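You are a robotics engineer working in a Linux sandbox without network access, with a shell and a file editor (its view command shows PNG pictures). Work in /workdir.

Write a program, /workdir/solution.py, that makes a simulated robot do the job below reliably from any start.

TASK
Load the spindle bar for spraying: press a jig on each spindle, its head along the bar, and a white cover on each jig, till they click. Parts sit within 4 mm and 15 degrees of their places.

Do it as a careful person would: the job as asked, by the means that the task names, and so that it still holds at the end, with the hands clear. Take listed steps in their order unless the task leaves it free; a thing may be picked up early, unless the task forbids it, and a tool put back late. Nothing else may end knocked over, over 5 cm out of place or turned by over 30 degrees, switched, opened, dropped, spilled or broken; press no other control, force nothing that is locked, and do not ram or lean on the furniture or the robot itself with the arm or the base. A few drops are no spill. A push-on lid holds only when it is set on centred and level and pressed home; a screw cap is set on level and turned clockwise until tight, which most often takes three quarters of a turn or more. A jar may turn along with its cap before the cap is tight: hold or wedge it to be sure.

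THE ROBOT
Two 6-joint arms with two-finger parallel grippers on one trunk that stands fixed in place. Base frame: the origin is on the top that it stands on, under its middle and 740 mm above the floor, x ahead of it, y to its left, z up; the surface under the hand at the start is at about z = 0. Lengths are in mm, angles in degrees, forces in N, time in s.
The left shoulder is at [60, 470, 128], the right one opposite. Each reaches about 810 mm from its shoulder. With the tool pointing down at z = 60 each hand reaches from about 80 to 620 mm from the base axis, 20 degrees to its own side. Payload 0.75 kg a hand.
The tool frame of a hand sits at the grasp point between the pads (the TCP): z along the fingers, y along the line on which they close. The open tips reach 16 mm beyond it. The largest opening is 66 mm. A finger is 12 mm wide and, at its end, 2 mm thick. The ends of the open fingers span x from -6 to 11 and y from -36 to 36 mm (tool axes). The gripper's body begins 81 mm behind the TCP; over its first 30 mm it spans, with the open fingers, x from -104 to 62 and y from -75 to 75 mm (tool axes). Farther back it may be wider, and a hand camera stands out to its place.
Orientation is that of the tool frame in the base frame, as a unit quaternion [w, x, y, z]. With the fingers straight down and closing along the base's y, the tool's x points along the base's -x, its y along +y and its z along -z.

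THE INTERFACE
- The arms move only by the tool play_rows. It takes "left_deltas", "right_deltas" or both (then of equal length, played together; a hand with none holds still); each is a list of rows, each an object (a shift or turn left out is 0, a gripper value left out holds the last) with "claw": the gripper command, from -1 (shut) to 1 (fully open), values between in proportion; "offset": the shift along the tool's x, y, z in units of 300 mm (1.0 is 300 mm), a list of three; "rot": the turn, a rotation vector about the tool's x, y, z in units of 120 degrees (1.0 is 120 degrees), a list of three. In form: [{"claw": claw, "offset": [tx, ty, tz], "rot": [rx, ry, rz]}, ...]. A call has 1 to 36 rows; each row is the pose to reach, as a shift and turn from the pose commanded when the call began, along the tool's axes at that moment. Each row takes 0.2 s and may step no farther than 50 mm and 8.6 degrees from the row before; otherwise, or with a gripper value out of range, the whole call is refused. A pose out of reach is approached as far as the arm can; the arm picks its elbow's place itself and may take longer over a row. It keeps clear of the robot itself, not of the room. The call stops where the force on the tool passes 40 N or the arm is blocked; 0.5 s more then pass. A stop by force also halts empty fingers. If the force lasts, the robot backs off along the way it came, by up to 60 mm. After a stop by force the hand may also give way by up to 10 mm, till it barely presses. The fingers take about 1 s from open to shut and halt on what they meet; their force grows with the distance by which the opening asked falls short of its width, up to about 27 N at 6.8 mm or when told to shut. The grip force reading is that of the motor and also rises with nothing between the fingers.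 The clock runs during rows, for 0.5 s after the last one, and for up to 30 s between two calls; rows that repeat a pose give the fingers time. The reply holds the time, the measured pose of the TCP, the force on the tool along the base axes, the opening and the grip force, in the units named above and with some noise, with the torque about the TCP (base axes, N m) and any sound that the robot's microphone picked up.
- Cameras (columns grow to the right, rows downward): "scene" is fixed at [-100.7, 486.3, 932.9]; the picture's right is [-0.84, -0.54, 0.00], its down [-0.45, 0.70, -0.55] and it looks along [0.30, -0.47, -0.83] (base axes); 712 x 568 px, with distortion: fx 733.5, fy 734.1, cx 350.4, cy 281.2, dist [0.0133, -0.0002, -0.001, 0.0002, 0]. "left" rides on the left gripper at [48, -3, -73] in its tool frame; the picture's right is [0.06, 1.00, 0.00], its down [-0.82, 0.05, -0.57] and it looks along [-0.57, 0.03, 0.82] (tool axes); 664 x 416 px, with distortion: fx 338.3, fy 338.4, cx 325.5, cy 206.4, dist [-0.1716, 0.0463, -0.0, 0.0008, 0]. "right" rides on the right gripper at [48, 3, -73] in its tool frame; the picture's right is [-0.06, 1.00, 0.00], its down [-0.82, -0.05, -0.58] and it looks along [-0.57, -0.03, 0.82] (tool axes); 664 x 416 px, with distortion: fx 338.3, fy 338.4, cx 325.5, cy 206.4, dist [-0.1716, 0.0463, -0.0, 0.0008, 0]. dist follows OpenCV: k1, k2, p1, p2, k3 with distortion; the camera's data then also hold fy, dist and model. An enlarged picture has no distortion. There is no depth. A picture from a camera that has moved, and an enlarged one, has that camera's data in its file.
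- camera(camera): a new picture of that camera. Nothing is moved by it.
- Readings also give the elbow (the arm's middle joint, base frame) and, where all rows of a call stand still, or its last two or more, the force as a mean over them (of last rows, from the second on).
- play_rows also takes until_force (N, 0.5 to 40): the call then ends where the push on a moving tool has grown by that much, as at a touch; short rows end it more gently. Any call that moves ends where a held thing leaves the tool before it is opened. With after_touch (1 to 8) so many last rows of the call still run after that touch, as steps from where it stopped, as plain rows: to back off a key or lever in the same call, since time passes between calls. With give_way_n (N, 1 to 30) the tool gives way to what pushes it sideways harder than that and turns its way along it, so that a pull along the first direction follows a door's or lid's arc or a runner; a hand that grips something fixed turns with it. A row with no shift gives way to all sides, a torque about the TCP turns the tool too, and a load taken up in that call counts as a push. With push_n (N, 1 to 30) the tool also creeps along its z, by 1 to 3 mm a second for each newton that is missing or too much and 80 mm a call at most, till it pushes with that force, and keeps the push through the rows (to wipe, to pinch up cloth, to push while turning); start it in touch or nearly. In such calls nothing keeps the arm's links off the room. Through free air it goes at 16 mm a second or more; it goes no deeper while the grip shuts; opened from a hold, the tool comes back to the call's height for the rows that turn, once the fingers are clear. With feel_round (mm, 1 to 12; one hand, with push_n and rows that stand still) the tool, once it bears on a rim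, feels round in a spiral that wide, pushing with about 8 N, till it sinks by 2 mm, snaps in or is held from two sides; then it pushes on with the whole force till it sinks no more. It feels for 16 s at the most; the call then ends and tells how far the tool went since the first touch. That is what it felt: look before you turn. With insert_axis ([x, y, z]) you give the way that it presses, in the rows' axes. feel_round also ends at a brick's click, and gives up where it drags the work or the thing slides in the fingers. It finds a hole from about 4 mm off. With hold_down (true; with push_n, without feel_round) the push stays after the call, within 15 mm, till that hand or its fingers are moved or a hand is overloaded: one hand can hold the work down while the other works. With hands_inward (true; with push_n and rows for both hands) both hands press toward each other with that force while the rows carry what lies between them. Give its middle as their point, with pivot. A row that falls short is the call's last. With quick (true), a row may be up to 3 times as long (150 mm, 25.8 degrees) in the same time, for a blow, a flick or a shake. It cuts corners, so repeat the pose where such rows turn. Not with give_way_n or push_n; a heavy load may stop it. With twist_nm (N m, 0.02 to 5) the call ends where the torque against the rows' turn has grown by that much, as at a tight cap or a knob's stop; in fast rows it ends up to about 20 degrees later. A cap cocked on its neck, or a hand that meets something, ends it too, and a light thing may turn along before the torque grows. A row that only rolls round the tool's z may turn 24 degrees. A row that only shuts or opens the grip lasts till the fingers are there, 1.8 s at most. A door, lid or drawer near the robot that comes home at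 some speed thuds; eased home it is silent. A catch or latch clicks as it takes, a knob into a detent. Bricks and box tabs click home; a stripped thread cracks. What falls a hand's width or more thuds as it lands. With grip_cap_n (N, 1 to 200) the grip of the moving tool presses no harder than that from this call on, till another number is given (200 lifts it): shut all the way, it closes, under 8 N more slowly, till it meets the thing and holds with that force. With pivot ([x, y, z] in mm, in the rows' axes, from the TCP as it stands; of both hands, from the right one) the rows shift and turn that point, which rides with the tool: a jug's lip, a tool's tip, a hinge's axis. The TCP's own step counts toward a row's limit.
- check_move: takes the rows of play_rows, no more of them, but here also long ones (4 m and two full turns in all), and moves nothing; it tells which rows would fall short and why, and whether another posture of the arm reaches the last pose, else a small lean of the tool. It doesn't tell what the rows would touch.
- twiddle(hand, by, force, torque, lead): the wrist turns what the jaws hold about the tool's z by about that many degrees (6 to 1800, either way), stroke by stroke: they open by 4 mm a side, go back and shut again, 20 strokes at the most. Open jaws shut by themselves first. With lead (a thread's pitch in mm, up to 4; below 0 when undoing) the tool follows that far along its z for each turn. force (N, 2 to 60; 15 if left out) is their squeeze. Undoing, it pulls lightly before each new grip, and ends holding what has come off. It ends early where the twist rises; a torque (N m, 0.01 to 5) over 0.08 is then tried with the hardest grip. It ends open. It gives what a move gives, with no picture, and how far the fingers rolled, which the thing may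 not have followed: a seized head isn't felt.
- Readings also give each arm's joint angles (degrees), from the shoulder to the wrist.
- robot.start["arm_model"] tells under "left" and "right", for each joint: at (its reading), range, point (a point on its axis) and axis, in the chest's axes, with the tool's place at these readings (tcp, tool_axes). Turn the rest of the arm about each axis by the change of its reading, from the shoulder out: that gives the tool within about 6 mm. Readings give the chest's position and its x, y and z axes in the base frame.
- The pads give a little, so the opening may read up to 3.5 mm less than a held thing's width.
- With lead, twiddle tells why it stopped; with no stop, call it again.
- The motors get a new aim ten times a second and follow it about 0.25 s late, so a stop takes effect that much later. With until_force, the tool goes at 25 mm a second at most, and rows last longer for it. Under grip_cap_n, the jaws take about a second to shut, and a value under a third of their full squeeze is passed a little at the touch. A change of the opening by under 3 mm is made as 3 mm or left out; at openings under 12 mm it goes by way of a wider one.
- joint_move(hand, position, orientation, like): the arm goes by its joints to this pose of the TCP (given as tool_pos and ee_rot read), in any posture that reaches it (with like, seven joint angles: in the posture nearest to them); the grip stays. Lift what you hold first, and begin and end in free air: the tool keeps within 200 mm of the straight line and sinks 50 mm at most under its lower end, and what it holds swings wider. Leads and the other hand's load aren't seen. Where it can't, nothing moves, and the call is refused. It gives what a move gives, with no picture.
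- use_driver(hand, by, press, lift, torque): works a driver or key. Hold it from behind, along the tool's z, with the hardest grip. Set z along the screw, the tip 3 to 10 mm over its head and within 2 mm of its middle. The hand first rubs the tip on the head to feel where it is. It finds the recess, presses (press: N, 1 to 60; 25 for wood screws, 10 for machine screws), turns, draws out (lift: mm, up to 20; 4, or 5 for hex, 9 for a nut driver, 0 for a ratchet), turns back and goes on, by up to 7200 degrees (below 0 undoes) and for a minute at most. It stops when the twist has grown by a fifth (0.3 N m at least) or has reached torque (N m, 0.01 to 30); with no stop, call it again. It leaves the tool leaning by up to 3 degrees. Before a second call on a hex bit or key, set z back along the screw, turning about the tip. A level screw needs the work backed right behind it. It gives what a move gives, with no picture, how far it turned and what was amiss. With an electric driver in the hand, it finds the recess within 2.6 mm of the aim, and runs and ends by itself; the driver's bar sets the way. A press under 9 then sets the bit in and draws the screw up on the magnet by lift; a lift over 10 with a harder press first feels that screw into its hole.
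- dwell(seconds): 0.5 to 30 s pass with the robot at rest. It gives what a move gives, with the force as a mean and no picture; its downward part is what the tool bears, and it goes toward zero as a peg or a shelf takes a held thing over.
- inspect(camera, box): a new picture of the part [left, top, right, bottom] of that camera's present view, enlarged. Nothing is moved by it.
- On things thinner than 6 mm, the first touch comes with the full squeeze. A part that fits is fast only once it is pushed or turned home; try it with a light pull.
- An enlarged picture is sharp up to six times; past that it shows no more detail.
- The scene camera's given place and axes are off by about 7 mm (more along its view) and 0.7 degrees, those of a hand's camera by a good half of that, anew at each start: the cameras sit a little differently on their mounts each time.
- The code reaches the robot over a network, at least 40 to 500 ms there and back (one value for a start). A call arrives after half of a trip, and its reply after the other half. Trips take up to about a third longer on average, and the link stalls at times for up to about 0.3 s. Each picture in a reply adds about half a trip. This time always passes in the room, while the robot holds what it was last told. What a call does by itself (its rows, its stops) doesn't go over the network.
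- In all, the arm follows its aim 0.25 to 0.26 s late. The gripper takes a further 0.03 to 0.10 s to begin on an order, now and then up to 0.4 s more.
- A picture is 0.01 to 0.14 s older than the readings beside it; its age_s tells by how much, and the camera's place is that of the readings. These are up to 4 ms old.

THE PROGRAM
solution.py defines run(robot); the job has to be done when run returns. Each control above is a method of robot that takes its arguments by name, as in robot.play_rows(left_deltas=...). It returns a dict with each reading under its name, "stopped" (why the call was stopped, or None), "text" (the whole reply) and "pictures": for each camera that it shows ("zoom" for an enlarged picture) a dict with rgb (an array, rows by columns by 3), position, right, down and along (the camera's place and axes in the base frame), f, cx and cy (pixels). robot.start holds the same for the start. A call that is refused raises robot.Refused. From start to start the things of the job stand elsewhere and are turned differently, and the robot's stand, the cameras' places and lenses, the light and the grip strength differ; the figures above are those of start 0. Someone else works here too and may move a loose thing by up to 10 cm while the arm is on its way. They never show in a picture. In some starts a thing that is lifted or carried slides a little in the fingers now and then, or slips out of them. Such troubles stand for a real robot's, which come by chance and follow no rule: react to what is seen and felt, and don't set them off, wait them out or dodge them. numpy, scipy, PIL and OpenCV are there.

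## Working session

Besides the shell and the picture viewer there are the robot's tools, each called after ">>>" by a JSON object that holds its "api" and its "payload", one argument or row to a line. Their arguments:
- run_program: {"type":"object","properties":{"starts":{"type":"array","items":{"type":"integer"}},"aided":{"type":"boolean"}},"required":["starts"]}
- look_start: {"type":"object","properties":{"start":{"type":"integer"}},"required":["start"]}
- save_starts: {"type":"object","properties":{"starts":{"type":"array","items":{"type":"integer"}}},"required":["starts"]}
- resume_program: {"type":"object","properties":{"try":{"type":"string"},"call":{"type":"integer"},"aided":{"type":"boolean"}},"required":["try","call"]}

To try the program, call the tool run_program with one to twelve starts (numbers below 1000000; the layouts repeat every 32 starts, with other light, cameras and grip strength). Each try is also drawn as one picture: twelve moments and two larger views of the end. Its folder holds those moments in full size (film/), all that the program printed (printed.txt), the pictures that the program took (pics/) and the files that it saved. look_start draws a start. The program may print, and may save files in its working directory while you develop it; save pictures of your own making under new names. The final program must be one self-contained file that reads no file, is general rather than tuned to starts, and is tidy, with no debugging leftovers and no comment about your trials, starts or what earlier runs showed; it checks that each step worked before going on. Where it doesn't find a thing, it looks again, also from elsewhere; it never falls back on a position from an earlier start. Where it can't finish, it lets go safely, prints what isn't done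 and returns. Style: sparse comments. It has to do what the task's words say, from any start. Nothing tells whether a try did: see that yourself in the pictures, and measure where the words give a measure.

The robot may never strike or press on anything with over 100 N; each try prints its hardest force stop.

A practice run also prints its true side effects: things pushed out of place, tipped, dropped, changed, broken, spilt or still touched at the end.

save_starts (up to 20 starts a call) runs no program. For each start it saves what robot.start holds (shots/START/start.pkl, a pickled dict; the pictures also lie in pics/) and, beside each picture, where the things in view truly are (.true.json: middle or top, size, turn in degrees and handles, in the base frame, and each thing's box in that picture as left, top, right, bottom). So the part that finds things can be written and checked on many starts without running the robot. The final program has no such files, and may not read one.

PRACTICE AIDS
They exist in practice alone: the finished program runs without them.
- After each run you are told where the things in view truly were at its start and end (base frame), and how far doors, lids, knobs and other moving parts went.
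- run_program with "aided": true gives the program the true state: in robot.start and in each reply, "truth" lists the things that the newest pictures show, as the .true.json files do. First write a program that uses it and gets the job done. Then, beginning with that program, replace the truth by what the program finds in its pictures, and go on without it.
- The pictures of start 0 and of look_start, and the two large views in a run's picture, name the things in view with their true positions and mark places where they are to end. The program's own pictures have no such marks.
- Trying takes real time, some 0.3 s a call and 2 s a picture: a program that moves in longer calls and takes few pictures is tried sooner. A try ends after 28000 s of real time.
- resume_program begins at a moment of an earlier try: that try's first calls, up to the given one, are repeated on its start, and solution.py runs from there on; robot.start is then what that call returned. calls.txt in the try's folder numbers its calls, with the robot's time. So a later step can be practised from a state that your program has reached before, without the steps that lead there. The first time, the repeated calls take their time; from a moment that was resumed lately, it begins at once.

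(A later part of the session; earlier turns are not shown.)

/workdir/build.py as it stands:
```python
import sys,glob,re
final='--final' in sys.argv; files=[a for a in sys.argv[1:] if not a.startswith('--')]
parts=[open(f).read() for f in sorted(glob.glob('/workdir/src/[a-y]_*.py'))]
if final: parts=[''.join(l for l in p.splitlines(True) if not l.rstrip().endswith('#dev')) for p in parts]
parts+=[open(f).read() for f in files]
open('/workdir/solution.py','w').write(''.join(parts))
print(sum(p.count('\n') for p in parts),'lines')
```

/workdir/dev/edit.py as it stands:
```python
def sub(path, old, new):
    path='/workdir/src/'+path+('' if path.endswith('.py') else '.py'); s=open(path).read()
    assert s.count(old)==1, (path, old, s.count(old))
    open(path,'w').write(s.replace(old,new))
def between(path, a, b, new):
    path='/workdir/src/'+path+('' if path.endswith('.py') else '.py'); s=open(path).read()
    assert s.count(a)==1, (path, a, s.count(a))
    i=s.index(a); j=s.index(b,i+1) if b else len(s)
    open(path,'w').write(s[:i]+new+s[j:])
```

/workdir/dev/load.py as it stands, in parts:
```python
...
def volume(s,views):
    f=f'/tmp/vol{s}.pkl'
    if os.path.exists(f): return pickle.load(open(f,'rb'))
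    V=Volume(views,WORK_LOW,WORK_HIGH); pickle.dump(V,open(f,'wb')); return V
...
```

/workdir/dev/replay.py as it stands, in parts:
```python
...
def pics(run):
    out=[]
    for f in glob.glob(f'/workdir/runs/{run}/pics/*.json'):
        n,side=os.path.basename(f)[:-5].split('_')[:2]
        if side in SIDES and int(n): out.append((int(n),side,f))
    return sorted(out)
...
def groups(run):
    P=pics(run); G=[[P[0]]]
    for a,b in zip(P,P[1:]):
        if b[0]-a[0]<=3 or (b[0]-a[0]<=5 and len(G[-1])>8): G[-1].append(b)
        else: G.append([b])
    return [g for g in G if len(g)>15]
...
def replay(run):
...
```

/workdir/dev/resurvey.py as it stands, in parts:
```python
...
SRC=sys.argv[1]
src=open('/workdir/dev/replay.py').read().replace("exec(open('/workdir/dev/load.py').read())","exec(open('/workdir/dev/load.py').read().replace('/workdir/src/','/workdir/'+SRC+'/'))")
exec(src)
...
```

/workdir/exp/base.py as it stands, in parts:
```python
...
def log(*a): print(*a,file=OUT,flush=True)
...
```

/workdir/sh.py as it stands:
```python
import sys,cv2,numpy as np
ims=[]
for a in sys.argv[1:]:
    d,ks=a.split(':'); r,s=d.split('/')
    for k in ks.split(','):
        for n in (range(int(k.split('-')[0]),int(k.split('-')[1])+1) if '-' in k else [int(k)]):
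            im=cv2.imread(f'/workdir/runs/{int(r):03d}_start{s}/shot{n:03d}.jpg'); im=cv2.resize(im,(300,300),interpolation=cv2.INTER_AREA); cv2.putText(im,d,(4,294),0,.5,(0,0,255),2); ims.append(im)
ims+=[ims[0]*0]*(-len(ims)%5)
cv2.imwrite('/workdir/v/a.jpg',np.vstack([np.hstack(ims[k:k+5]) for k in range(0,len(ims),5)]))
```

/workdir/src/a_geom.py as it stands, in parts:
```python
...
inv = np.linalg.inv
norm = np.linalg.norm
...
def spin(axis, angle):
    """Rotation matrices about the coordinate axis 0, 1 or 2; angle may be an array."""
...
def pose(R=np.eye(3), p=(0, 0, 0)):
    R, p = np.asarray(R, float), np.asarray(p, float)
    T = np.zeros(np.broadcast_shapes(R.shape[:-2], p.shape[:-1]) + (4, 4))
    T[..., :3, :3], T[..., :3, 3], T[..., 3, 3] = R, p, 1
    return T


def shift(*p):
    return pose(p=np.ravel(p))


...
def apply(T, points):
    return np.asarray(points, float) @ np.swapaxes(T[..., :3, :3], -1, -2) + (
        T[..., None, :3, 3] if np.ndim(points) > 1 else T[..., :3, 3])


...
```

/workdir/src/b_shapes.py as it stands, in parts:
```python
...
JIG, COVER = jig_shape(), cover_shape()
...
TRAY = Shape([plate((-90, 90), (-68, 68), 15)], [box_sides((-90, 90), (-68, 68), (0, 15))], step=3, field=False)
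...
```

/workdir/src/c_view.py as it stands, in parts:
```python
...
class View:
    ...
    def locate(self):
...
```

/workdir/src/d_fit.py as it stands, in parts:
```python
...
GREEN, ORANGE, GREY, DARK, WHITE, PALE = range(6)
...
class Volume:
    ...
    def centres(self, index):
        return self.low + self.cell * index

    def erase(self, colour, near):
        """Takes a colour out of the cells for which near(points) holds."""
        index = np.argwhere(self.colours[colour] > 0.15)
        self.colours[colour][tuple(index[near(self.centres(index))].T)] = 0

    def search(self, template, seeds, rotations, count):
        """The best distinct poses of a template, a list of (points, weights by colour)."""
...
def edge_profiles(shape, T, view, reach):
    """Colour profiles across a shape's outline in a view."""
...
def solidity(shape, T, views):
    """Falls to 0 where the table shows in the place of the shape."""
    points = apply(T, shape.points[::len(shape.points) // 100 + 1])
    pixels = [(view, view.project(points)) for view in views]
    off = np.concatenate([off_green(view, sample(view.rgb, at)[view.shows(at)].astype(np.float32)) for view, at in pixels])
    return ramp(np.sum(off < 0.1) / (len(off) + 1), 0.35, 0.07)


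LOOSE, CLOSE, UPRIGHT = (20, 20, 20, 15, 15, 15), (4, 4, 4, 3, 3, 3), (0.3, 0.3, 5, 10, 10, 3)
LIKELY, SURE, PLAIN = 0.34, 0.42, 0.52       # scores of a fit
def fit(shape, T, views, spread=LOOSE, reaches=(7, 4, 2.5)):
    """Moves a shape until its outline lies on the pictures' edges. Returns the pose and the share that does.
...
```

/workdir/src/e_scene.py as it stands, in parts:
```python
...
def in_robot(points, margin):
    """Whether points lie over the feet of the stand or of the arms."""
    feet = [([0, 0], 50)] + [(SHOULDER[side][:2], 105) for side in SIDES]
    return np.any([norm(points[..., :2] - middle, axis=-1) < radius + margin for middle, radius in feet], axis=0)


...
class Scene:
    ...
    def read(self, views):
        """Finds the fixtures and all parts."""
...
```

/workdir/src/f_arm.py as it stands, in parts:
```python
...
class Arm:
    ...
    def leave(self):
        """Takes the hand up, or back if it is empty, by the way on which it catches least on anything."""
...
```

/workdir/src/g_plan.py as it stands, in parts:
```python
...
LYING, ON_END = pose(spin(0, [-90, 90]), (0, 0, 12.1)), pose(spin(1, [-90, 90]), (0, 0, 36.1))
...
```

```bash
cd /workdir && rm -rf old/src_043 && cp -r src old/src_043; for s in 129 131; do echo == $s; grep -B2 'TROUBLE Lost' runs/043_start$s/log.txt | cut -c1-190; done; grep -h 'leaflet' runs/043*/log.txt | cut -c1-60 | tr '\n' ';'; python - <<'EOF'
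import re
for s in (129,131):
    t=open(f'/workdir/runs/043_start{s}/log.txt').read()
    print(s,re.findall(r'\[(\d+)\](?:\[\d+\])?(?:TROUBLE Lost| grasp[^\n]*\nTROUBLE Lost)',t))
EOF
```

```text
== 129
[45]MOVE right cover [119.9   0.1  36.1] 1 2.3 tip[-3  0 -4] a[-0.5  0.  -0.9] x[-0.9  0.   0.5] 36.2 459.1
 examine 2 [-2.   1.1 -2.9 -0.1  0.1  0.1] [ 0.4 -0.1 -0.4 -1.5 -3.9 -0.5] 0.42
[46][47]TROUBLE Lost a cover isn't where it was
--
[59]MOVE right cover [118.5   1.3  36.1] 2 8.0 tip[-9  0 -4] a[ 0.5  0.  -0.9] x[0.9 0.  0.5] 36.2 870.4
 examine 2 [ 0.3 -0.1  1.1  1.7  0.1  0.3] [-0.4 -0.2  0.5  0.6  1.8 -0.6] 0.4
[60][61]TROUBLE Lost a cover isn't where it was
== 131
 examine 2 [-0.4  0.2  2.8 -0.3  0.1 -0.7] [-0.6  0.4  1.7  2.5 -0.1 -0.4] 0.54
[54][55] grasp [ 0.3  0.1 -0.8 -0.2  0.   0.2] [1.2 0.2 1.1] opening 0.0 24.2 [ 0.7 -0.2  0.3  0.   0.1  0.2] [ 0.  -0.1  1.9]
TROUBLE Lost the fingers didn't close on a cover as planned
--
MOVE right cover [ 369.3 -353.3   15.7] (array([ 320., -320.]), array([1., 0., 0.])) 9.5 tip[-3  0  2] a[-0.5  0.   0.9] x[-0.9  0.  -0.5] 36.2 860.5
 examine 2 [ 0.6 -0.1 -2.9  0.  -0.   0.3] [ 0.9 -1.2 -0.2 -0.5  0.2 -1. ] 0.0
[56][57]TROUBLE Lost a cover isn't where it was
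  leaflet [489.8  64. ] 92.9 0.84 tray [ 283.5 -119.5] rack ;[95]  leaflet [488.9  63.8] 92.9 0.7 tray [ 283.5 -119.5] ra;  leaflet [498.8  -5.3] 88.0 0.75 tray [ 282. -121.] rack [2;  leaflet [497.9  -5.5] 88.0 0.72 tray [ 282. -121.] rack [2;  leaflet [497.8  -4.8] 87.8 0.61 tray [ 282. -121.] rack [2;[101]  leaflet [498.   -4.6] 87.8 0.63 tray [ 282. -121.] ra;  leaflet [471.2 -68.8] 90.5 0.79 tray [ 238.5 -170.5] rack ;  leaflet [471.1 -68.7] 90.5 0.77 tray [ 238.5 -170.5] rack ;  leaflet [471.  -68.6] 90.5 0.79 tray [ 238.5 -170.5] rack ;  leaflet [471.2 -68.4] 90.5 0.73 tray [ 238.5 -170.5] rack ;[114]  leaflet [471.  -68.6] 90.5 0.77 tray [ 238.5 -170.5] ;  leaflet [480.   89.5] 91.8 0.77 tray [ 330. -172.] rack [2;[98]  leaflet [479.5  89.2] 91.8 0.64 tray [ 330. -172.] rac;  leaflet [467.  -55.7] 89.5 0.78 tray [ 285. -169.] rack [2;[108]  leaflet [466.9 -55.4] 89.5 0.63 tray [ 285. -169.] ra;  leaflet [487.2  95.2] 82.8 0.8 tray [ 285.  -119.5] rack [;  leaflet [487.1  95.2] 82.9 0.71 tray [ 285.  -119.5] rack ;[103]  leaflet [486.8  95.3] 82.8 0.71 tray [ 285.  -119.5] ;129 ['46', '60']
131 ['54', '56']
```

```bash
cd /workdir && python sh.py 043/129:46-47 043/129:60-61 043/131:54-57; grep -A12 'TROUBLE Trouble' runs/043_start131/log.txt | grep -v spindle | cut -c1-220;  grep SURVEY runs/043_start131/log.txt | cut -c1-200
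```

```text
TROUBLE Trouble stopped in row 6 (right hand): the held thing left the tool; the commanded pose is now the measured one
  leaflet [471.1 -68.7] 90.5 0.77 tray [ 238.5 -170.5] rack [246.1 170.7]
SURVEY 26 j40.65 j50.63 j20.65 j30.68 j10.74 j00.65 c10.74 c[98, -31, 12]0.88 c[195, -280, 12]0.81 c[204, -44, 12]0.81 c[49, -138, 12]0.80 c[281, -168, 19]0.42
MOVE right cover [ 281.3 -168.4   19.2] 0 9.0 tip[ 0  0 -2] a[ 0.  0. -1.] x[-1.  0. -0.] 36.2 716.4
 examine 2 [-0.4  0.2  2.8 -0.3  0.1 -0.7] [-0.6  0.4  1.7  2.5 -0.1 -0.4] 0.54
[54][55] grasp [ 0.3  0.1 -0.8 -0.2  0.   0.2] [1.2 0.2 1.1] opening 0.0 24.2 [ 0.7 -0.2  0.3  0.   0.1  0.2] [ 0.  -0.1  1.9]
TROUBLE Lost the fingers didn't close on a cover as planned
SURVEY 26 j[336, 174, 9]0.68 j[139, 328, 9]0.67 j[189, 74, 9]0.67 j[302, 440, 9]0.67 j[125, 159, 9]0.64 j[258, 324, 9]0.63 c[98, -31, 12]0.86 c[343, -325, 12]0.86 c[204, -44, 12]0.85 c[49, -138, 12]0.
SURVEY 26 j40.65 j50.63 j20.65 j30.68 j10.74 j00.65 c10.74 c[98, -31, 12]0.88 c[195, -280, 12]0.81 c[204, -44, 12]0.81 c[49, -138, 12]0.80 c[281, -168, 19]0.42
SURVEY 26 j40.65 j50.64 j20.61 j30.67 j10.74 j00.64 c10.74 c[204, -44, 12]0.87 c[98, -31, 12]0.84 c[49, -138, 12]0.83 c[195, -280, 12]0.82 c[369, -353, 16]0.72
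SURVEY 26 j40.65 j50.64 j20.65 j30.64 j10.72 j00.62 c10.72 c[204, -44, 12]0.85 c[98, -31, 12]0.84 c[49, -138, 12]0.80 c[195, -280, 12]0.79 c[368, -419, 16]0.78
SURVEY 26 j40.74 j50.73 j20.74 j30.75 j10.68 j00.69 c10.68 c40.74 c30.75 c50.73 c20.74 c00.69
```

View /workdir/v/a.jpg

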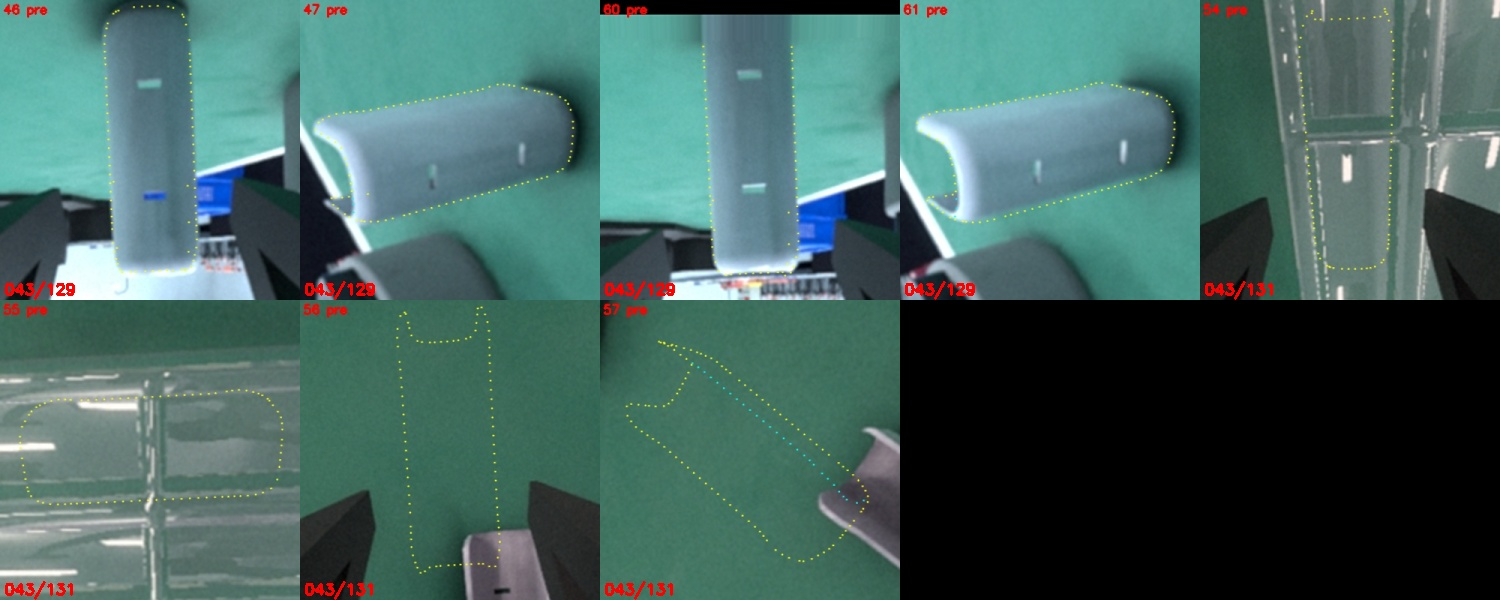

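```bash
cd /workdir && cat > dev/t131.py <<'EOF'
exec(open('/workdir/dev/replay.py').read())
run,k=sys.argv[1],int(sys.argv[2])
sc,S,mk=replay(run); views=mk(S[k]); print('tints',np.round([v.tint for v in views[::4]],2))
_refit=refit
def refit(shape,T,views,loyalty=0.04):
    r=_refit(shape,T,views,loyalty)
    if shape is COVER:
        f=sys._getframe(1).f_locals
        print('  peak',f['volume'].centres(f['peak']),round(float(f['blobs'].max()),2),'->',apply(r[0],shape.centre).round(),r[0][2,:3].round(1),round(r[1],2),'solid',round(solidity(shape,r[0],views),2))
    return r
_wh=Scene.whiten
def wh(self,*a): print('whiten'); _wh(self,*a)
Scene.whiten=wh
sc.read(views)
EOF
cat > dev/t129b.py <<'EOF'
exec(open('/workdir/dev/replay.py').read())
run='043_start129'
sc,S,mk=replay(run)
P=[p for p in pics(run) if p[0]<S[1][0][0]][-2:]; print([p[0] for p in P])
views=mk(P); views[1].opening=36; views[1].locate()
T=max((fit(COVER,shift(119.5,2,0)@pose(spin(2,y))@ON_END[0],views) for y in range(0,360,30)),key=lambda f:f[1])[0]
for v in views:
    T1,s=fit(COVER,T,[v],CLOSE,(4,2.5))
    at,normal,outer,scale,step,profile,off,shown=edge_profiles(COVER,T1,v,2.5)
    rise=norm(profile[:,2:]-profile[:,:-2],axis=2)/(profile[:,1:-1].mean(2)+60)
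    print('tint',round(v.tint,2),'score',round(s,2),'solid',round(solidity(COVER,T1,[v]),2),'rise',np.percentile(rise[:,7:14].max(1),[10,50,90]),'off inner',np.percentile(off[:,7],[10,50,90]),'outer',np.percentile(off[:,17],[10,50,90]),'step',np.median(step).round(2))
    print(np.median(profile[:,5],0),np.median(profile[:,17],0))
EOF
(python dev/t131.py 043_start131 1 > /tmp/a.txt 2>&1 & python dev/t129b.py > /tmp/b.txt 2>&1; wait); cat /tmp/a.txt /tmp/b.txt
```

```text
tints [-0.31 -0.31 -0.31 -0.32 -0.27 -0.29 -0.26]
  peak [198. -34.  24.] 0.97 -> [204. -44.  12.] [ 0. -1.  0.] 0.79 solid 1.0
  peak [ 192. -277.   24.] 0.96 -> [ 195. -280.   12.] [ 0. -1.  0.] 0.81 solid 1.0
  peak [99. -7. 21.] 0.95 -> [ 98. -31.  13.] [ 0. -1. -0.] 0.88 solid 1.0
  peak [  60. -154.   24.] 0.93 -> [  49. -138.   12.] [0. 1. 0.] 0.8 solid 1.0
  peak [246. 101.  51.] 0.9 -> [258. 122.  43.] [-0. -0. -1.] 0.22 solid 0.86
  peak [204. -43.  42.] 0.88 -> [204. -58.  14.] [ 0.  0. -1.] 0.35 solid 1.0
  peak [249. 224.  54.] 0.87 -> [253. 226.  39.] [0. 1. 0.] 0.32 solid 1.0
  peak [249. 188.  54.] 0.85 -> [250. 161.  35.] [0.  0.5 0.9] 0.31 solid 1.0
  peak [159. 560.   0.] 0.85 -> [166. 561.   1.] [ 0.3  0.7 -0.6] 0.34 solid 1.0
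  peak [246. 143.  54.] 0.82 -> [255. 155.  44.] [-0.  1.  0.] 0.21 solid 0.94
  peak [246.  65.  51.] 0.81 -> [253.  59.  38.] [ 1. -0. -0.] 0.05 solid 0.39
  peak [237. 560.  -6.] 0.76 -> [238. 540.  10.] [-0.   0.6 -0.8] 0.24 solid 0.67
  peak [213. 533.   6.] 0.75 -> [200. 536.  -5.] [-0.3 -0.4  0.9] 0.16 solid 0.48
  peak [246. 533.   6.] 0.75 -> [266. 541.  -8.] [-0. -0.  1.] 0.1 solid 0.41
  peak [267. 206.  72.] 0.74 -> [260. 175.  46.] [ 0. -0. -1.] 0.22 solid 0.85
  peak [105. -22.  42.] 0.73 -> [ 98. -31.  13.] [-0.  1. -0.] 0.87 solid 1.0
whiten
  peak [ 240. -163.   18.] 0.97 -> [ 196. -169.   17.] [-0. -0.  1.] 0.38 solid 1.0
  peak [ 240. -163.   18.] 0.97 -> [ 259. -190.   17.] [-0.  1. -0.] 0.38 solid 1.0
  peak [ 240. -157.   18.] 0.97 -> [ 258. -150.    9.] [-0. -1.  0.] 0.36 solid 1.0
  peak [ 219. -229.   27.] 0.97 -> [ 207. -237.   10.] [ 0. -1. -0.] 0.34 solid 1.0
  peak [ 276. -100.    6.] 0.96 -> [ 259. -104.   15.] [-0.  1.  0.] 0.33 solid 1.0
  peak [ 198. -253.   12.] 0.96 -> [ 191. -219.   11.] [-0.  1. -0.] 0.38 solid 1.0
  peak [ 240. -247.    9.] 0.96 -> [ 265. -233.    8.] [-0. -1.  0.] 0.35 solid 1.0
  peak [ 213. -190.   51.] 0.96 -> [ 217. -160.   49.] [ 0. -0.  1.] 0.36 solid 1.0
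[415, 419]
tint -0.33 score 0.51 solid 1.0 rise [0.07 0.12 0.39] off inner [0.12 0.17 0.26] outer [0.01 0.04 0.12] step 0.7
[102.33 135.67 151.17] [ 82.5  156.17 146.17]
tint -0.3 score 0.41 solid 0.89 rise [0.06 0.15 0.24] off inner [0.09 0.17 0.23] outer [0.03 0.07 0.24] step 0.76
[ 95.   129.33 140.  ] [100.   176.17 177.17]
```

```bash
cd /workdir && python - <<'EOF'
import glob,re
n=0
for f in sorted(glob.glob('/workdir/runs/0[2-4]*/log.txt')):
    if int(f.split('/')[3][:3])<25: continue
    L=open(f).read().split('\n')
    for i,l in enumerate(L):
        m=re.search(r' examine (\d) (\[.*?\]) (\[.*?\]) (\S+)',l)
        if m:
            n+=1
            if 0.2<float(m[4])<0.5:
                mv=re.search(r'MOVE (\w+) (\w+) (\[.*?\])',L[i-1]); print(f.split('/')[3],mv and mv.groups(),m[2],m[4],L[i+1][:40])
print(n)
EOF
```

```text
025_start20 None [-6.4 -5.   4.6 17.  -0.   0.3] 0.24 [68][69]TROUBLE Lost a cover isn't where
025_start21 ('left', 'jig', '[108.2 337.8   9. ]') [  -8.7   -8.3   10.4  -21.     4.8 -178.4] 0.36 [31][32]TROUBLE Lost a jig isn't where i
042_start129 ('right', 'cover', '[119.9   0.1  36.1]') [-1.4 -0.1 -5.   3.8 -1.8  0.2] 0.4 [46][47]TROUBLE Lost a cover isn't where
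042_start135 ('left', 'cover', '[119.9  -0.1  36.1]') [ 0.6 -7.4 -7.3  8.1  0.2 -0.3] 0.39 [98][99]TROUBLE Lost a cover isn't where
043_start129 ('right', 'cover', '[119.9   0.1  36.1]') [-2.   1.1 -2.9 -0.1  0.1  0.1] 0.42 [46][47]TROUBLE Lost a cover isn't where
043_start129 ('right', 'cover', '[118.5   1.3  36.1]') [ 0.3 -0.1  1.1  1.7  0.1  0.3] 0.4 [60][61]TROUBLE Lost a cover isn't where
1343
```

```bash
cd /workdir && python - <<'EOF'
import sys; sys.path.insert(0,'/workdir/dev')
from edit import sub,between
sub('h_job','if score < (SURE if moved < 8 else PLAIN):','if score < (LIKELY if moved < 8 else PLAIN):')
sub('d_fit','for _ in range(2 * (wanted - len(found)) + 6):','for _ in range(wanted + 14):')
between('d_fit','    def erase(self, colour, near):','    def search(','''    def erase(self, colour, near, leave=0.0):
        """Takes a colour out of the cells for which near(points) holds, but for the share to leave."""
        index = np.argwhere(self.colours[colour] > 0.15)
        self.colours[colour][tuple(index[near(self.centres(index))].T)] *= leave

''')
sub('e_scene','''        volume.erase(WHITE, lambda points: in_robot(points, 7))''','''        volume.erase(WHITE, lambda points: in_robot(points, 7))
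        # The tray may look grey itself, so it is searched last.
        volume.erase(WHITE, lambda points: (np.abs(apply(inv(self.tray), points)[:, :2]) < TRAY.high[:2] + 7).all(1), 0.6)''')
EOF
(python dev/t131.py 043_start131 1 2>&1 | sed -n '/whiten/,$p' > /tmp/a.txt; python dev/resurvey.py src 043/131:1,2,3 042/145:2 >> /tmp/a.txt 2>&1) & python dev/resurvey.py src 042/129:1,2,3,4 042/135:2 > /tmp/b.txt 2>&1; wait; cat /tmp/a.txt /tmp/b.txt
```

```text
whiten
  peak [ 366. -328.   21.] 0.95 -> [ 369. -354.   16.] [-0. -0. -1.] 0.73 solid 1.0
043_start131 1 6 6 min 0.63 0.73 fix [0 1 2 1] 38s
043_start131 2 6 6 min 0.61 0.72 fix [0 1 2 1] 37s
043_start131 3 6 6 min 0.62 0.72 fix [0 0 2 2] 35s
042_start145 2 6 6 min 0.61 0.64 fix [0 0 2 0] c[119, -162, 36]0.64 38s
042_start129 1 6 6 min 0.61 0.61 fix [0 1 0 3] c[119, 2, 36]0.65 38s
042_start129 2 6 6 min 0.58 0.58 fix [0 1 0 3] c[119, 2, 36]0.66 34s
042_start129 3 6 6 min 0.56 0.56 fix [0 1 1 3] c[119, 2, 36]0.60 32s
042_start129 4 6 6 min 0.57 0.55 fix [0 1 1 3] c[119, 2, 36]0.55 33s
042_start135 2 6 6 min 0.68 0.68 fix [0 0 0 1] c[122, -11, 36]0.71 32s
```

```bash
cd /workdir && python build.py exp/base.py && python -c "import solution"
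```

```text
2043 lines
```

>>> {"api": "run_program", "payload": {
  "starts": [137,140,144,147,152,154]
}}

```text
start 137: the program ran to its end; ended at 1378 s after 896 calls; force stops 0; side effects: none; picture: runs/044_start137/film.png
truly, at the start (base frame, mm): clean jig middle [380.0, 365.0, 8.0], turned -77.0 degrees; clean jig middle [373.0, 156.0, 8.0], turned 3.0 degrees; clean jig middle [233.0, 194.0, 8.0], turned -166.0 degrees; clean jig middle [198.0, 141.0, 8.0], turned 19.0 degrees; clean jig middle [381.0, 24.0, 8.0], turned -14.0 degrees; clean jig middle [322.0, 366.0, 11.0], turned -165.0 degrees; bare cover middle [366.0, -291.0, 12.0], turned -178.0 degrees; bare cover middle [262.0, 26.0, 12.0], turned -118.0 degrees; bare cover middle [285.0, -79.0, 20.0], turned -90.0 degrees; bare cover middle [352.0, -225.0, 12.0], turned -165.0 degrees; bare cover middle [146.0, 29.0, 12.0], turned -26.0 degrees; supply blister tray middle [285.0, -120.0, 8.0], turned -90.0 degrees; leaflet middle [579.0, 107.0, 133.0], turned -96.0 degrees
truly, at the end (base frame, mm): clean jig middle [435.0, 5.0, 86.0], turned 90.0 degrees; clean jig middle [435.0, 95.0, 86.0], turned 90.0 degrees; clean jig middle [435.0, 185.0, 86.0], turned 90.0 degrees; clean jig middle [435.0, 275.0, 86.0], turned 91.0 degrees; clean jig middle [435.0, -85.0, 86.0], turned 89.0 degrees; clean jig middle [435.0, -175.0, 86.0], turned 90.0 degrees; bare cover middle [435.0, 5.0, 124.0], turned -91.0 degrees; bare cover middle [435.0, 275.0, 124.0], turned -90.0 degrees; bare cover middle [435.0, -175.0, 124.0], turned 90.0 degrees; bare cover middle [435.0, -85.0, 124.0], turned 90.0 degrees; bare cover middle [435.0, 95.0, 124.0], turned 90.0 degrees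; bare cover middle [435.0, 185.0, 124.0], turned -90.0 degrees
All six jigs and covers are home.

start 140: the program ran to its end; ended at 1335 s after 661 calls; force stops 0; side effects: none; picture: runs/044_start140/film.png
truly, at the start (base frame, mm): clean jig middle [159.0, 66.0, 8.0], turned -113.0 degrees; clean jig middle [355.0, 43.0, 8.0], turned 170.0 degrees; clean jig middle [220.0, 44.0, 8.0], turned 143.0 degrees; clean jig middle [188.0, 192.0, 8.0], turned -136.0 degrees; clean jig middle [378.0, 220.0, 8.0], turned -5.0 degrees; bare cover middle [327.0, -79.0, 20.0], turned -90.0 degrees; bare cover middle [383.0, -122.0, 12.0], turned -97.0 degrees; bare cover middle [285.0, -79.0, 20.0], turned -90.0 degrees; bare cover middle [351.0, -260.0, 12.0], turned 180.0 degrees; bare cover middle [177.0, -38.0, 12.0], turned 65.0 degrees; bare cover middle [152.0, -151.0, 12.0], turned 72.0 degrees; supply blister tray middle [285.0, -120.0, 8.0], turned -90.0 degrees; leaflet middle [600.0, -28.0, 133.0], turned -85.0 degrees
truly, at the end (base frame, mm): clean jig middle [435.0, 275.0, 86.0], turned 91.0 degrees; clean jig middle [435.0, 185.0, 86.0], turned 90.0 degrees; clean jig middle [435.0, 95.0, 86.0], turned 89.0 degrees; clean jig middle [435.0, -175.0, 86.0], turned 91.0 degrees; clean jig middle [435.0, -85.0, 86.0], turned 91.0 degrees; clean jig middle [435.0, 5.0, 86.0], turned 91.0 degrees; bare cover middle [435.0, -175.0, 124.0], turned 90.0 degrees; bare cover middle [435.0, 95.0, 124.0], turned 89.0 degrees; bare cover middle [435.0, 5.0, 124.0], turned -90.0 degrees; bare cover middle [435.0, 275.0, 124.0], turned 91.0 degrees; bare cover middle [435.0, 185.0, 124.0], turned 90.0 degrees
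All six jigs and covers are home.

start 144: the program ran to its end; ended at 1151 s after 733 calls; force stops 0; side effects: none; picture: runs/044_start144/film.png
truly, at the start (base frame, mm): clean jig middle [333.0, 339.0, 8.0], turned 120.0 degrees; clean jig middle [313.0, 95.0, 13.0], turned 144.0 degrees; clean jig middle [218.0, 402.0, 12.0], turned -147.0 degrees; clean jig middle [94.0, 285.0, 8.0], turned 78.0 degrees; clean jig middle [125.0, 19.0, 8.0], turned -18.0 degrees; clean jig middle [325.0, 205.0, 8.0], turned -9.0 degrees; bare cover middle [277.0, -79.0, 20.0], turned -90.0 degrees; bare cover middle [113.0, -224.0, 12.0], turned -128.0 degrees; bare cover middle [334.0, -82.0, 12.0], turned -104.0 degrees; bare cover middle [108.0, 133.0, 12.0], turned 83.0 degrees; bare cover middle [110.0, -138.0, 12.0], turned 22.0 degrees; bare cover middle [268.0, 16.0, 12.0], turned -34.0 degrees; leaflet middle [550.0, 135.0, 133.0], turned -92.0 degrees; supply blister tray middle [235.0, -120.0, 8.0], turned -90.0 degrees
truly, at the end (base frame, mm): clean jig middle [385.0, 95.0, 86.0], turned 89.0 degrees; clean jig middle [385.0, -175.0, 86.0], turned 91.0 degrees; clean jig middle [385.0, -85.0, 86.0], turned 90.0 degrees; clean jig middle [385.0, 5.0, 86.0], turned 89.0 degrees; clean jig middle [385.0, 275.0, 86.0], turned 88.0 degrees; clean jig middle [385.0, 185.0, 86.0], turned 89.0 degrees; bare cover middle [385.0, -175.0, 124.0], turned 90.0 degrees; bare cover middle [385.0, 5.0, 124.0], turned 90.0 degrees; bare cover middle [385.0, -85.0, 124.0], turned -90.0 degrees; bare cover middle [385.0, 185.0, 124.0], turned -90.0 degrees; bare cover middle [385.0, 275.0, 124.0], turned 89.0 degrees; bare cover middle [385.0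, 95.0, 124.0], turned -90.0 degrees
All six jigs and covers are home.

start 147: the program ran to its end; ended at 1659 s after 941 calls; force stops 0; side effects: none; picture: runs/044_start147/film.png
truly, at the start (base frame, mm): clean jig middle [236.0, 110.0, 40.0], turned -40.0 degrees; clean jig middle [462.0, 346.0, 10.0], turned 143.0 degrees; clean jig middle [331.0, 371.0, 8.0], turned 33.0 degrees; clean jig middle [172.0, 210.0, 22.0], turned -54.0 degrees; clean jig middle [103.0, 194.0, 8.0], turned 0.0 degrees; clean jig middle [160.0, -6.0, 8.0], turned 125.0 degrees; bare cover middle [270.0, -36.0, 12.0], turned 79.0 degrees; bare cover middle [126.0, -314.0, 12.0], turned -7.0 degrees; bare cover middle [224.0, -332.0, 12.0], turned -131.0 degrees; bare cover middle [317.0, 116.0, 12.0], turned -79.0 degrees; bare cover middle [132.0, -81.0, 12.0], turned 81.0 degrees; bare cover middle [72.0, -229.0, 12.0], turned 95.0 degrees; supply blister tray middle [235.0, -170.0, 8.0], turned -90.0 degrees; leaflet middle [564.0, -59.0, 133.0], turned -88.0 degrees
truly, at the end (base frame, mm): clean jig middle [385.0, -135.0, 86.0], turned -90.0 degrees; clean jig middle [385.0, 45.0, 86.0], turned -91.0 degrees; clean jig middle [385.0, 135.0, 86.0], turned 90.0 degrees; clean jig middle [385.0, 225.0, 86.0], turned -91.0 degrees; clean jig middle [385.0, -45.0, 86.0], turned 88.0 degrees; clean jig middle [385.0, -225.0, 86.0], turned 91.0 degrees; bare cover middle [385.0, -225.0, 124.0], turned 90.0 degrees; bare cover middle [385.0, 45.0, 124.0], turned 90.0 degrees; bare cover middle [385.0, -135.0, 124.0], turned 90.0 degrees; bare cover middle [385.0, -45.0, 124.0], turned 89.0 degrees; bare cover middle [385.0, 135.0, 124.0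], turned 90.0 degrees; bare cover middle [385.0, 225.0, 124.0], turned 90.0 degrees; scrap tray middle [350.0, 750.0, 15.0], turned -90.0 degrees
Trouble: a jig isn't where it was
Trouble: stopped in row 19 (right hand): the held thing left the tool; the commanded pose is now the measured one
All six jigs and covers are home.

start 152: the program ran to its end; ended at 1187 s after 747 calls; force stops 0; side effects: none; picture: runs/044_start152/film.png
truly, at the start (base frame, mm): clean jig middle [454.0, 354.0, 10.0], turned 134.0 degrees; clean jig middle [174.0, -5.0, 8.0], turned 14.0 degrees; clean jig middle [294.0, 335.0, 8.0], turned 166.0 degrees; clean jig middle [367.0, 178.0, 19.0], turned -88.0 degrees; bare cover middle [302.0, -24.0, 12.0], turned 18.0 degrees; bare cover middle [171.0, -324.0, 12.0], turned -120.0 degrees; bare cover middle [56.0, -156.0, 12.0], turned -48.0 degrees; bare cover middle [468.0, -249.0, 12.0], turned 75.0 degrees; bare cover middle [159.0, 68.0, 12.0], turned 178.0 degrees; bare cover middle [193.0, -210.0, 20.0], turned -90.0 degrees; supply blister tray middle [235.0, -170.0, 8.0], turned -90.0 degrees; leaflet middle [555.0, 38.0, 133.0], turned -95.0 degrees
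truly, at the end (base frame, mm): clean jig middle [385.0, 225.0, 86.0], turned 90.0 degrees; clean jig middle [385.0, 45.0, 86.0], turned -90.0 degrees; clean jig middle [385.0, -135.0, 86.0], turned 91.0 degrees; clean jig middle [385.0, -225.0, 86.0], turned 91.0 degrees; clean jig middle [385.0, -45.0, 86.0], turned 91.0 degrees; clean jig middle [385.0, 135.0, 86.0], turned 90.0 degrees; bare cover middle [385.0, 225.0, 124.0], turned -90.0 degrees; bare cover middle [385.0, 45.0, 124.0], turned 90.0 degrees; bare cover middle [385.0, 135.0, 124.0], turned 91.0 degrees; bare cover middle [385.0, -45.0, 124.0], turned 90.0 degrees; bare cover middle [385.0, -135.0, 124.0], turned 90.0 degrees; bare cover middle [385.0, -225.0, 124.0], turned 90.0 degrees; scrap tray middle [350.0, 750.0, 15.0], turned -90.0 degrees
All six jigs and covers are home.

start 154: the program ran to its end; ended at 2133 s after 1086 calls; force stops 0; side effects: none; picture: runs/044_start154/film.png
truly, at the start (base frame, mm): clean jig middle [145.0, 232.0, 8.0], turned 167.0 degrees; clean jig middle [397.0, 259.0, 18.0], turned 113.0 degrees; clean jig middle [233.0, 37.0, 8.0], turned 118.0 degrees; clean jig middle [412.0, 381.0, 8.0], turned 16.0 degrees; clean jig middle [130.0, 93.0, 8.0], turned 129.0 degrees; clean jig middle [375.0, 55.0, 8.0], turned 0.0 degrees; bare cover middle [376.0, -139.0, 12.0], turned 77.0 degrees; bare cover middle [158.0, 44.0, 12.0], turned 73.0 degrees; bare cover middle [257.0, -2.0, 12.0], turned 171.0 degrees; bare cover middle [410.0, -265.0, 12.0], turned -39.0 degrees; bare cover middle [283.0, -285.0, 12.0], turned 157.0 degrees; bare cover middle [139.0, -181.0, 12.0], turned -5.0 degrees; supply blister tray middle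 [285.0, -120.0, 8.0], turned -90.0 degrees; leaflet middle [610.0, -67.0, 133.0], turned -88.0 degrees
truly, at the end (base frame, mm): clean jig middle [435.0, 275.0, 86.0], turned 90.0 degrees; clean jig middle [435.0, 5.0, 86.0], turned 91.0 degrees; clean jig middle [435.0, -175.0, 86.0], turned 92.0 degrees; clean jig middle [435.0, -85.0, 86.0], turned 90.0 degrees; clean jig middle [435.0, 185.0, 86.0], turned 91.0 degrees; clean jig middle [435.0, 95.0, 86.0], turned 90.0 degrees; bare cover middle [435.0, 5.0, 124.0], turned 90.0 degrees; bare cover middle [435.0, -85.0, 124.0], turned 90.0 degrees; bare cover middle [435.0, 275.0, 124.0], turned 90.0 degrees; bare cover middle [435.0, -175.0, 124.0], turned -89.0 degrees; bare cover middle [435.0, 185.0, 124.0], turned 90.0 degrees; bare cover middle [435.0, 95.0, 124.0], turned 90.0 degrees
Trouble: stopped in row 10 (right hand): the held thing left the tool; the commanded pose is now the measured one
Trouble: stopped in row 11 (right hand): the held thing left the tool; the commanded pose is now the measured one
Trouble: a cover isn't where it was
Trouble: the fingers didn't close on a cover as planned
All six jigs and covers are home.
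```

```bash
cd /workdir && cp -r src old/src_044 && ls old runs | tail -30 && wc -l src/*.py && cat build.py
```

```text
039_start14
039_start24
039_start30
040_start14
040_start24
040_start30
041_start130
041_start139
041_start149
041_start150
041_start151
041_start156
042_start129
042_start135
042_start138
042_start145
042_start153
042_start159
043_start128
043_start129
043_start131
043_start134
043_start135
043_start136
044_start137
044_start140
044_start144
044_start147
044_start152
044_start154
   156 src/a_geom.py
   162 src/b_shapes.py
   158 src/c_view.py
   292 src/d_fit.py
   260 src/e_scene.py
   251 src/f_arm.py
   330 src/g_plan.py
   397 src/h_job.py
  2006 total
import sys,glob,re
final='--final' in sys.argv; files=[a for a in sys.argv[1:] if not a.startswith('--')]
parts=[open(f).read() for f in sorted(glob.glob('/workdir/src/[a-y]_*.py'))]
if final: parts=[''.join(l for l in p.splitlines(True) if not l.rstrip().endswith('#dev')) for p in parts]
parts+=[open(f).read() for f in files]
open('/workdir/solution.py','w').write(''.join(parts))
print(sum(p.count('\n') for p in parts),'lines')
```

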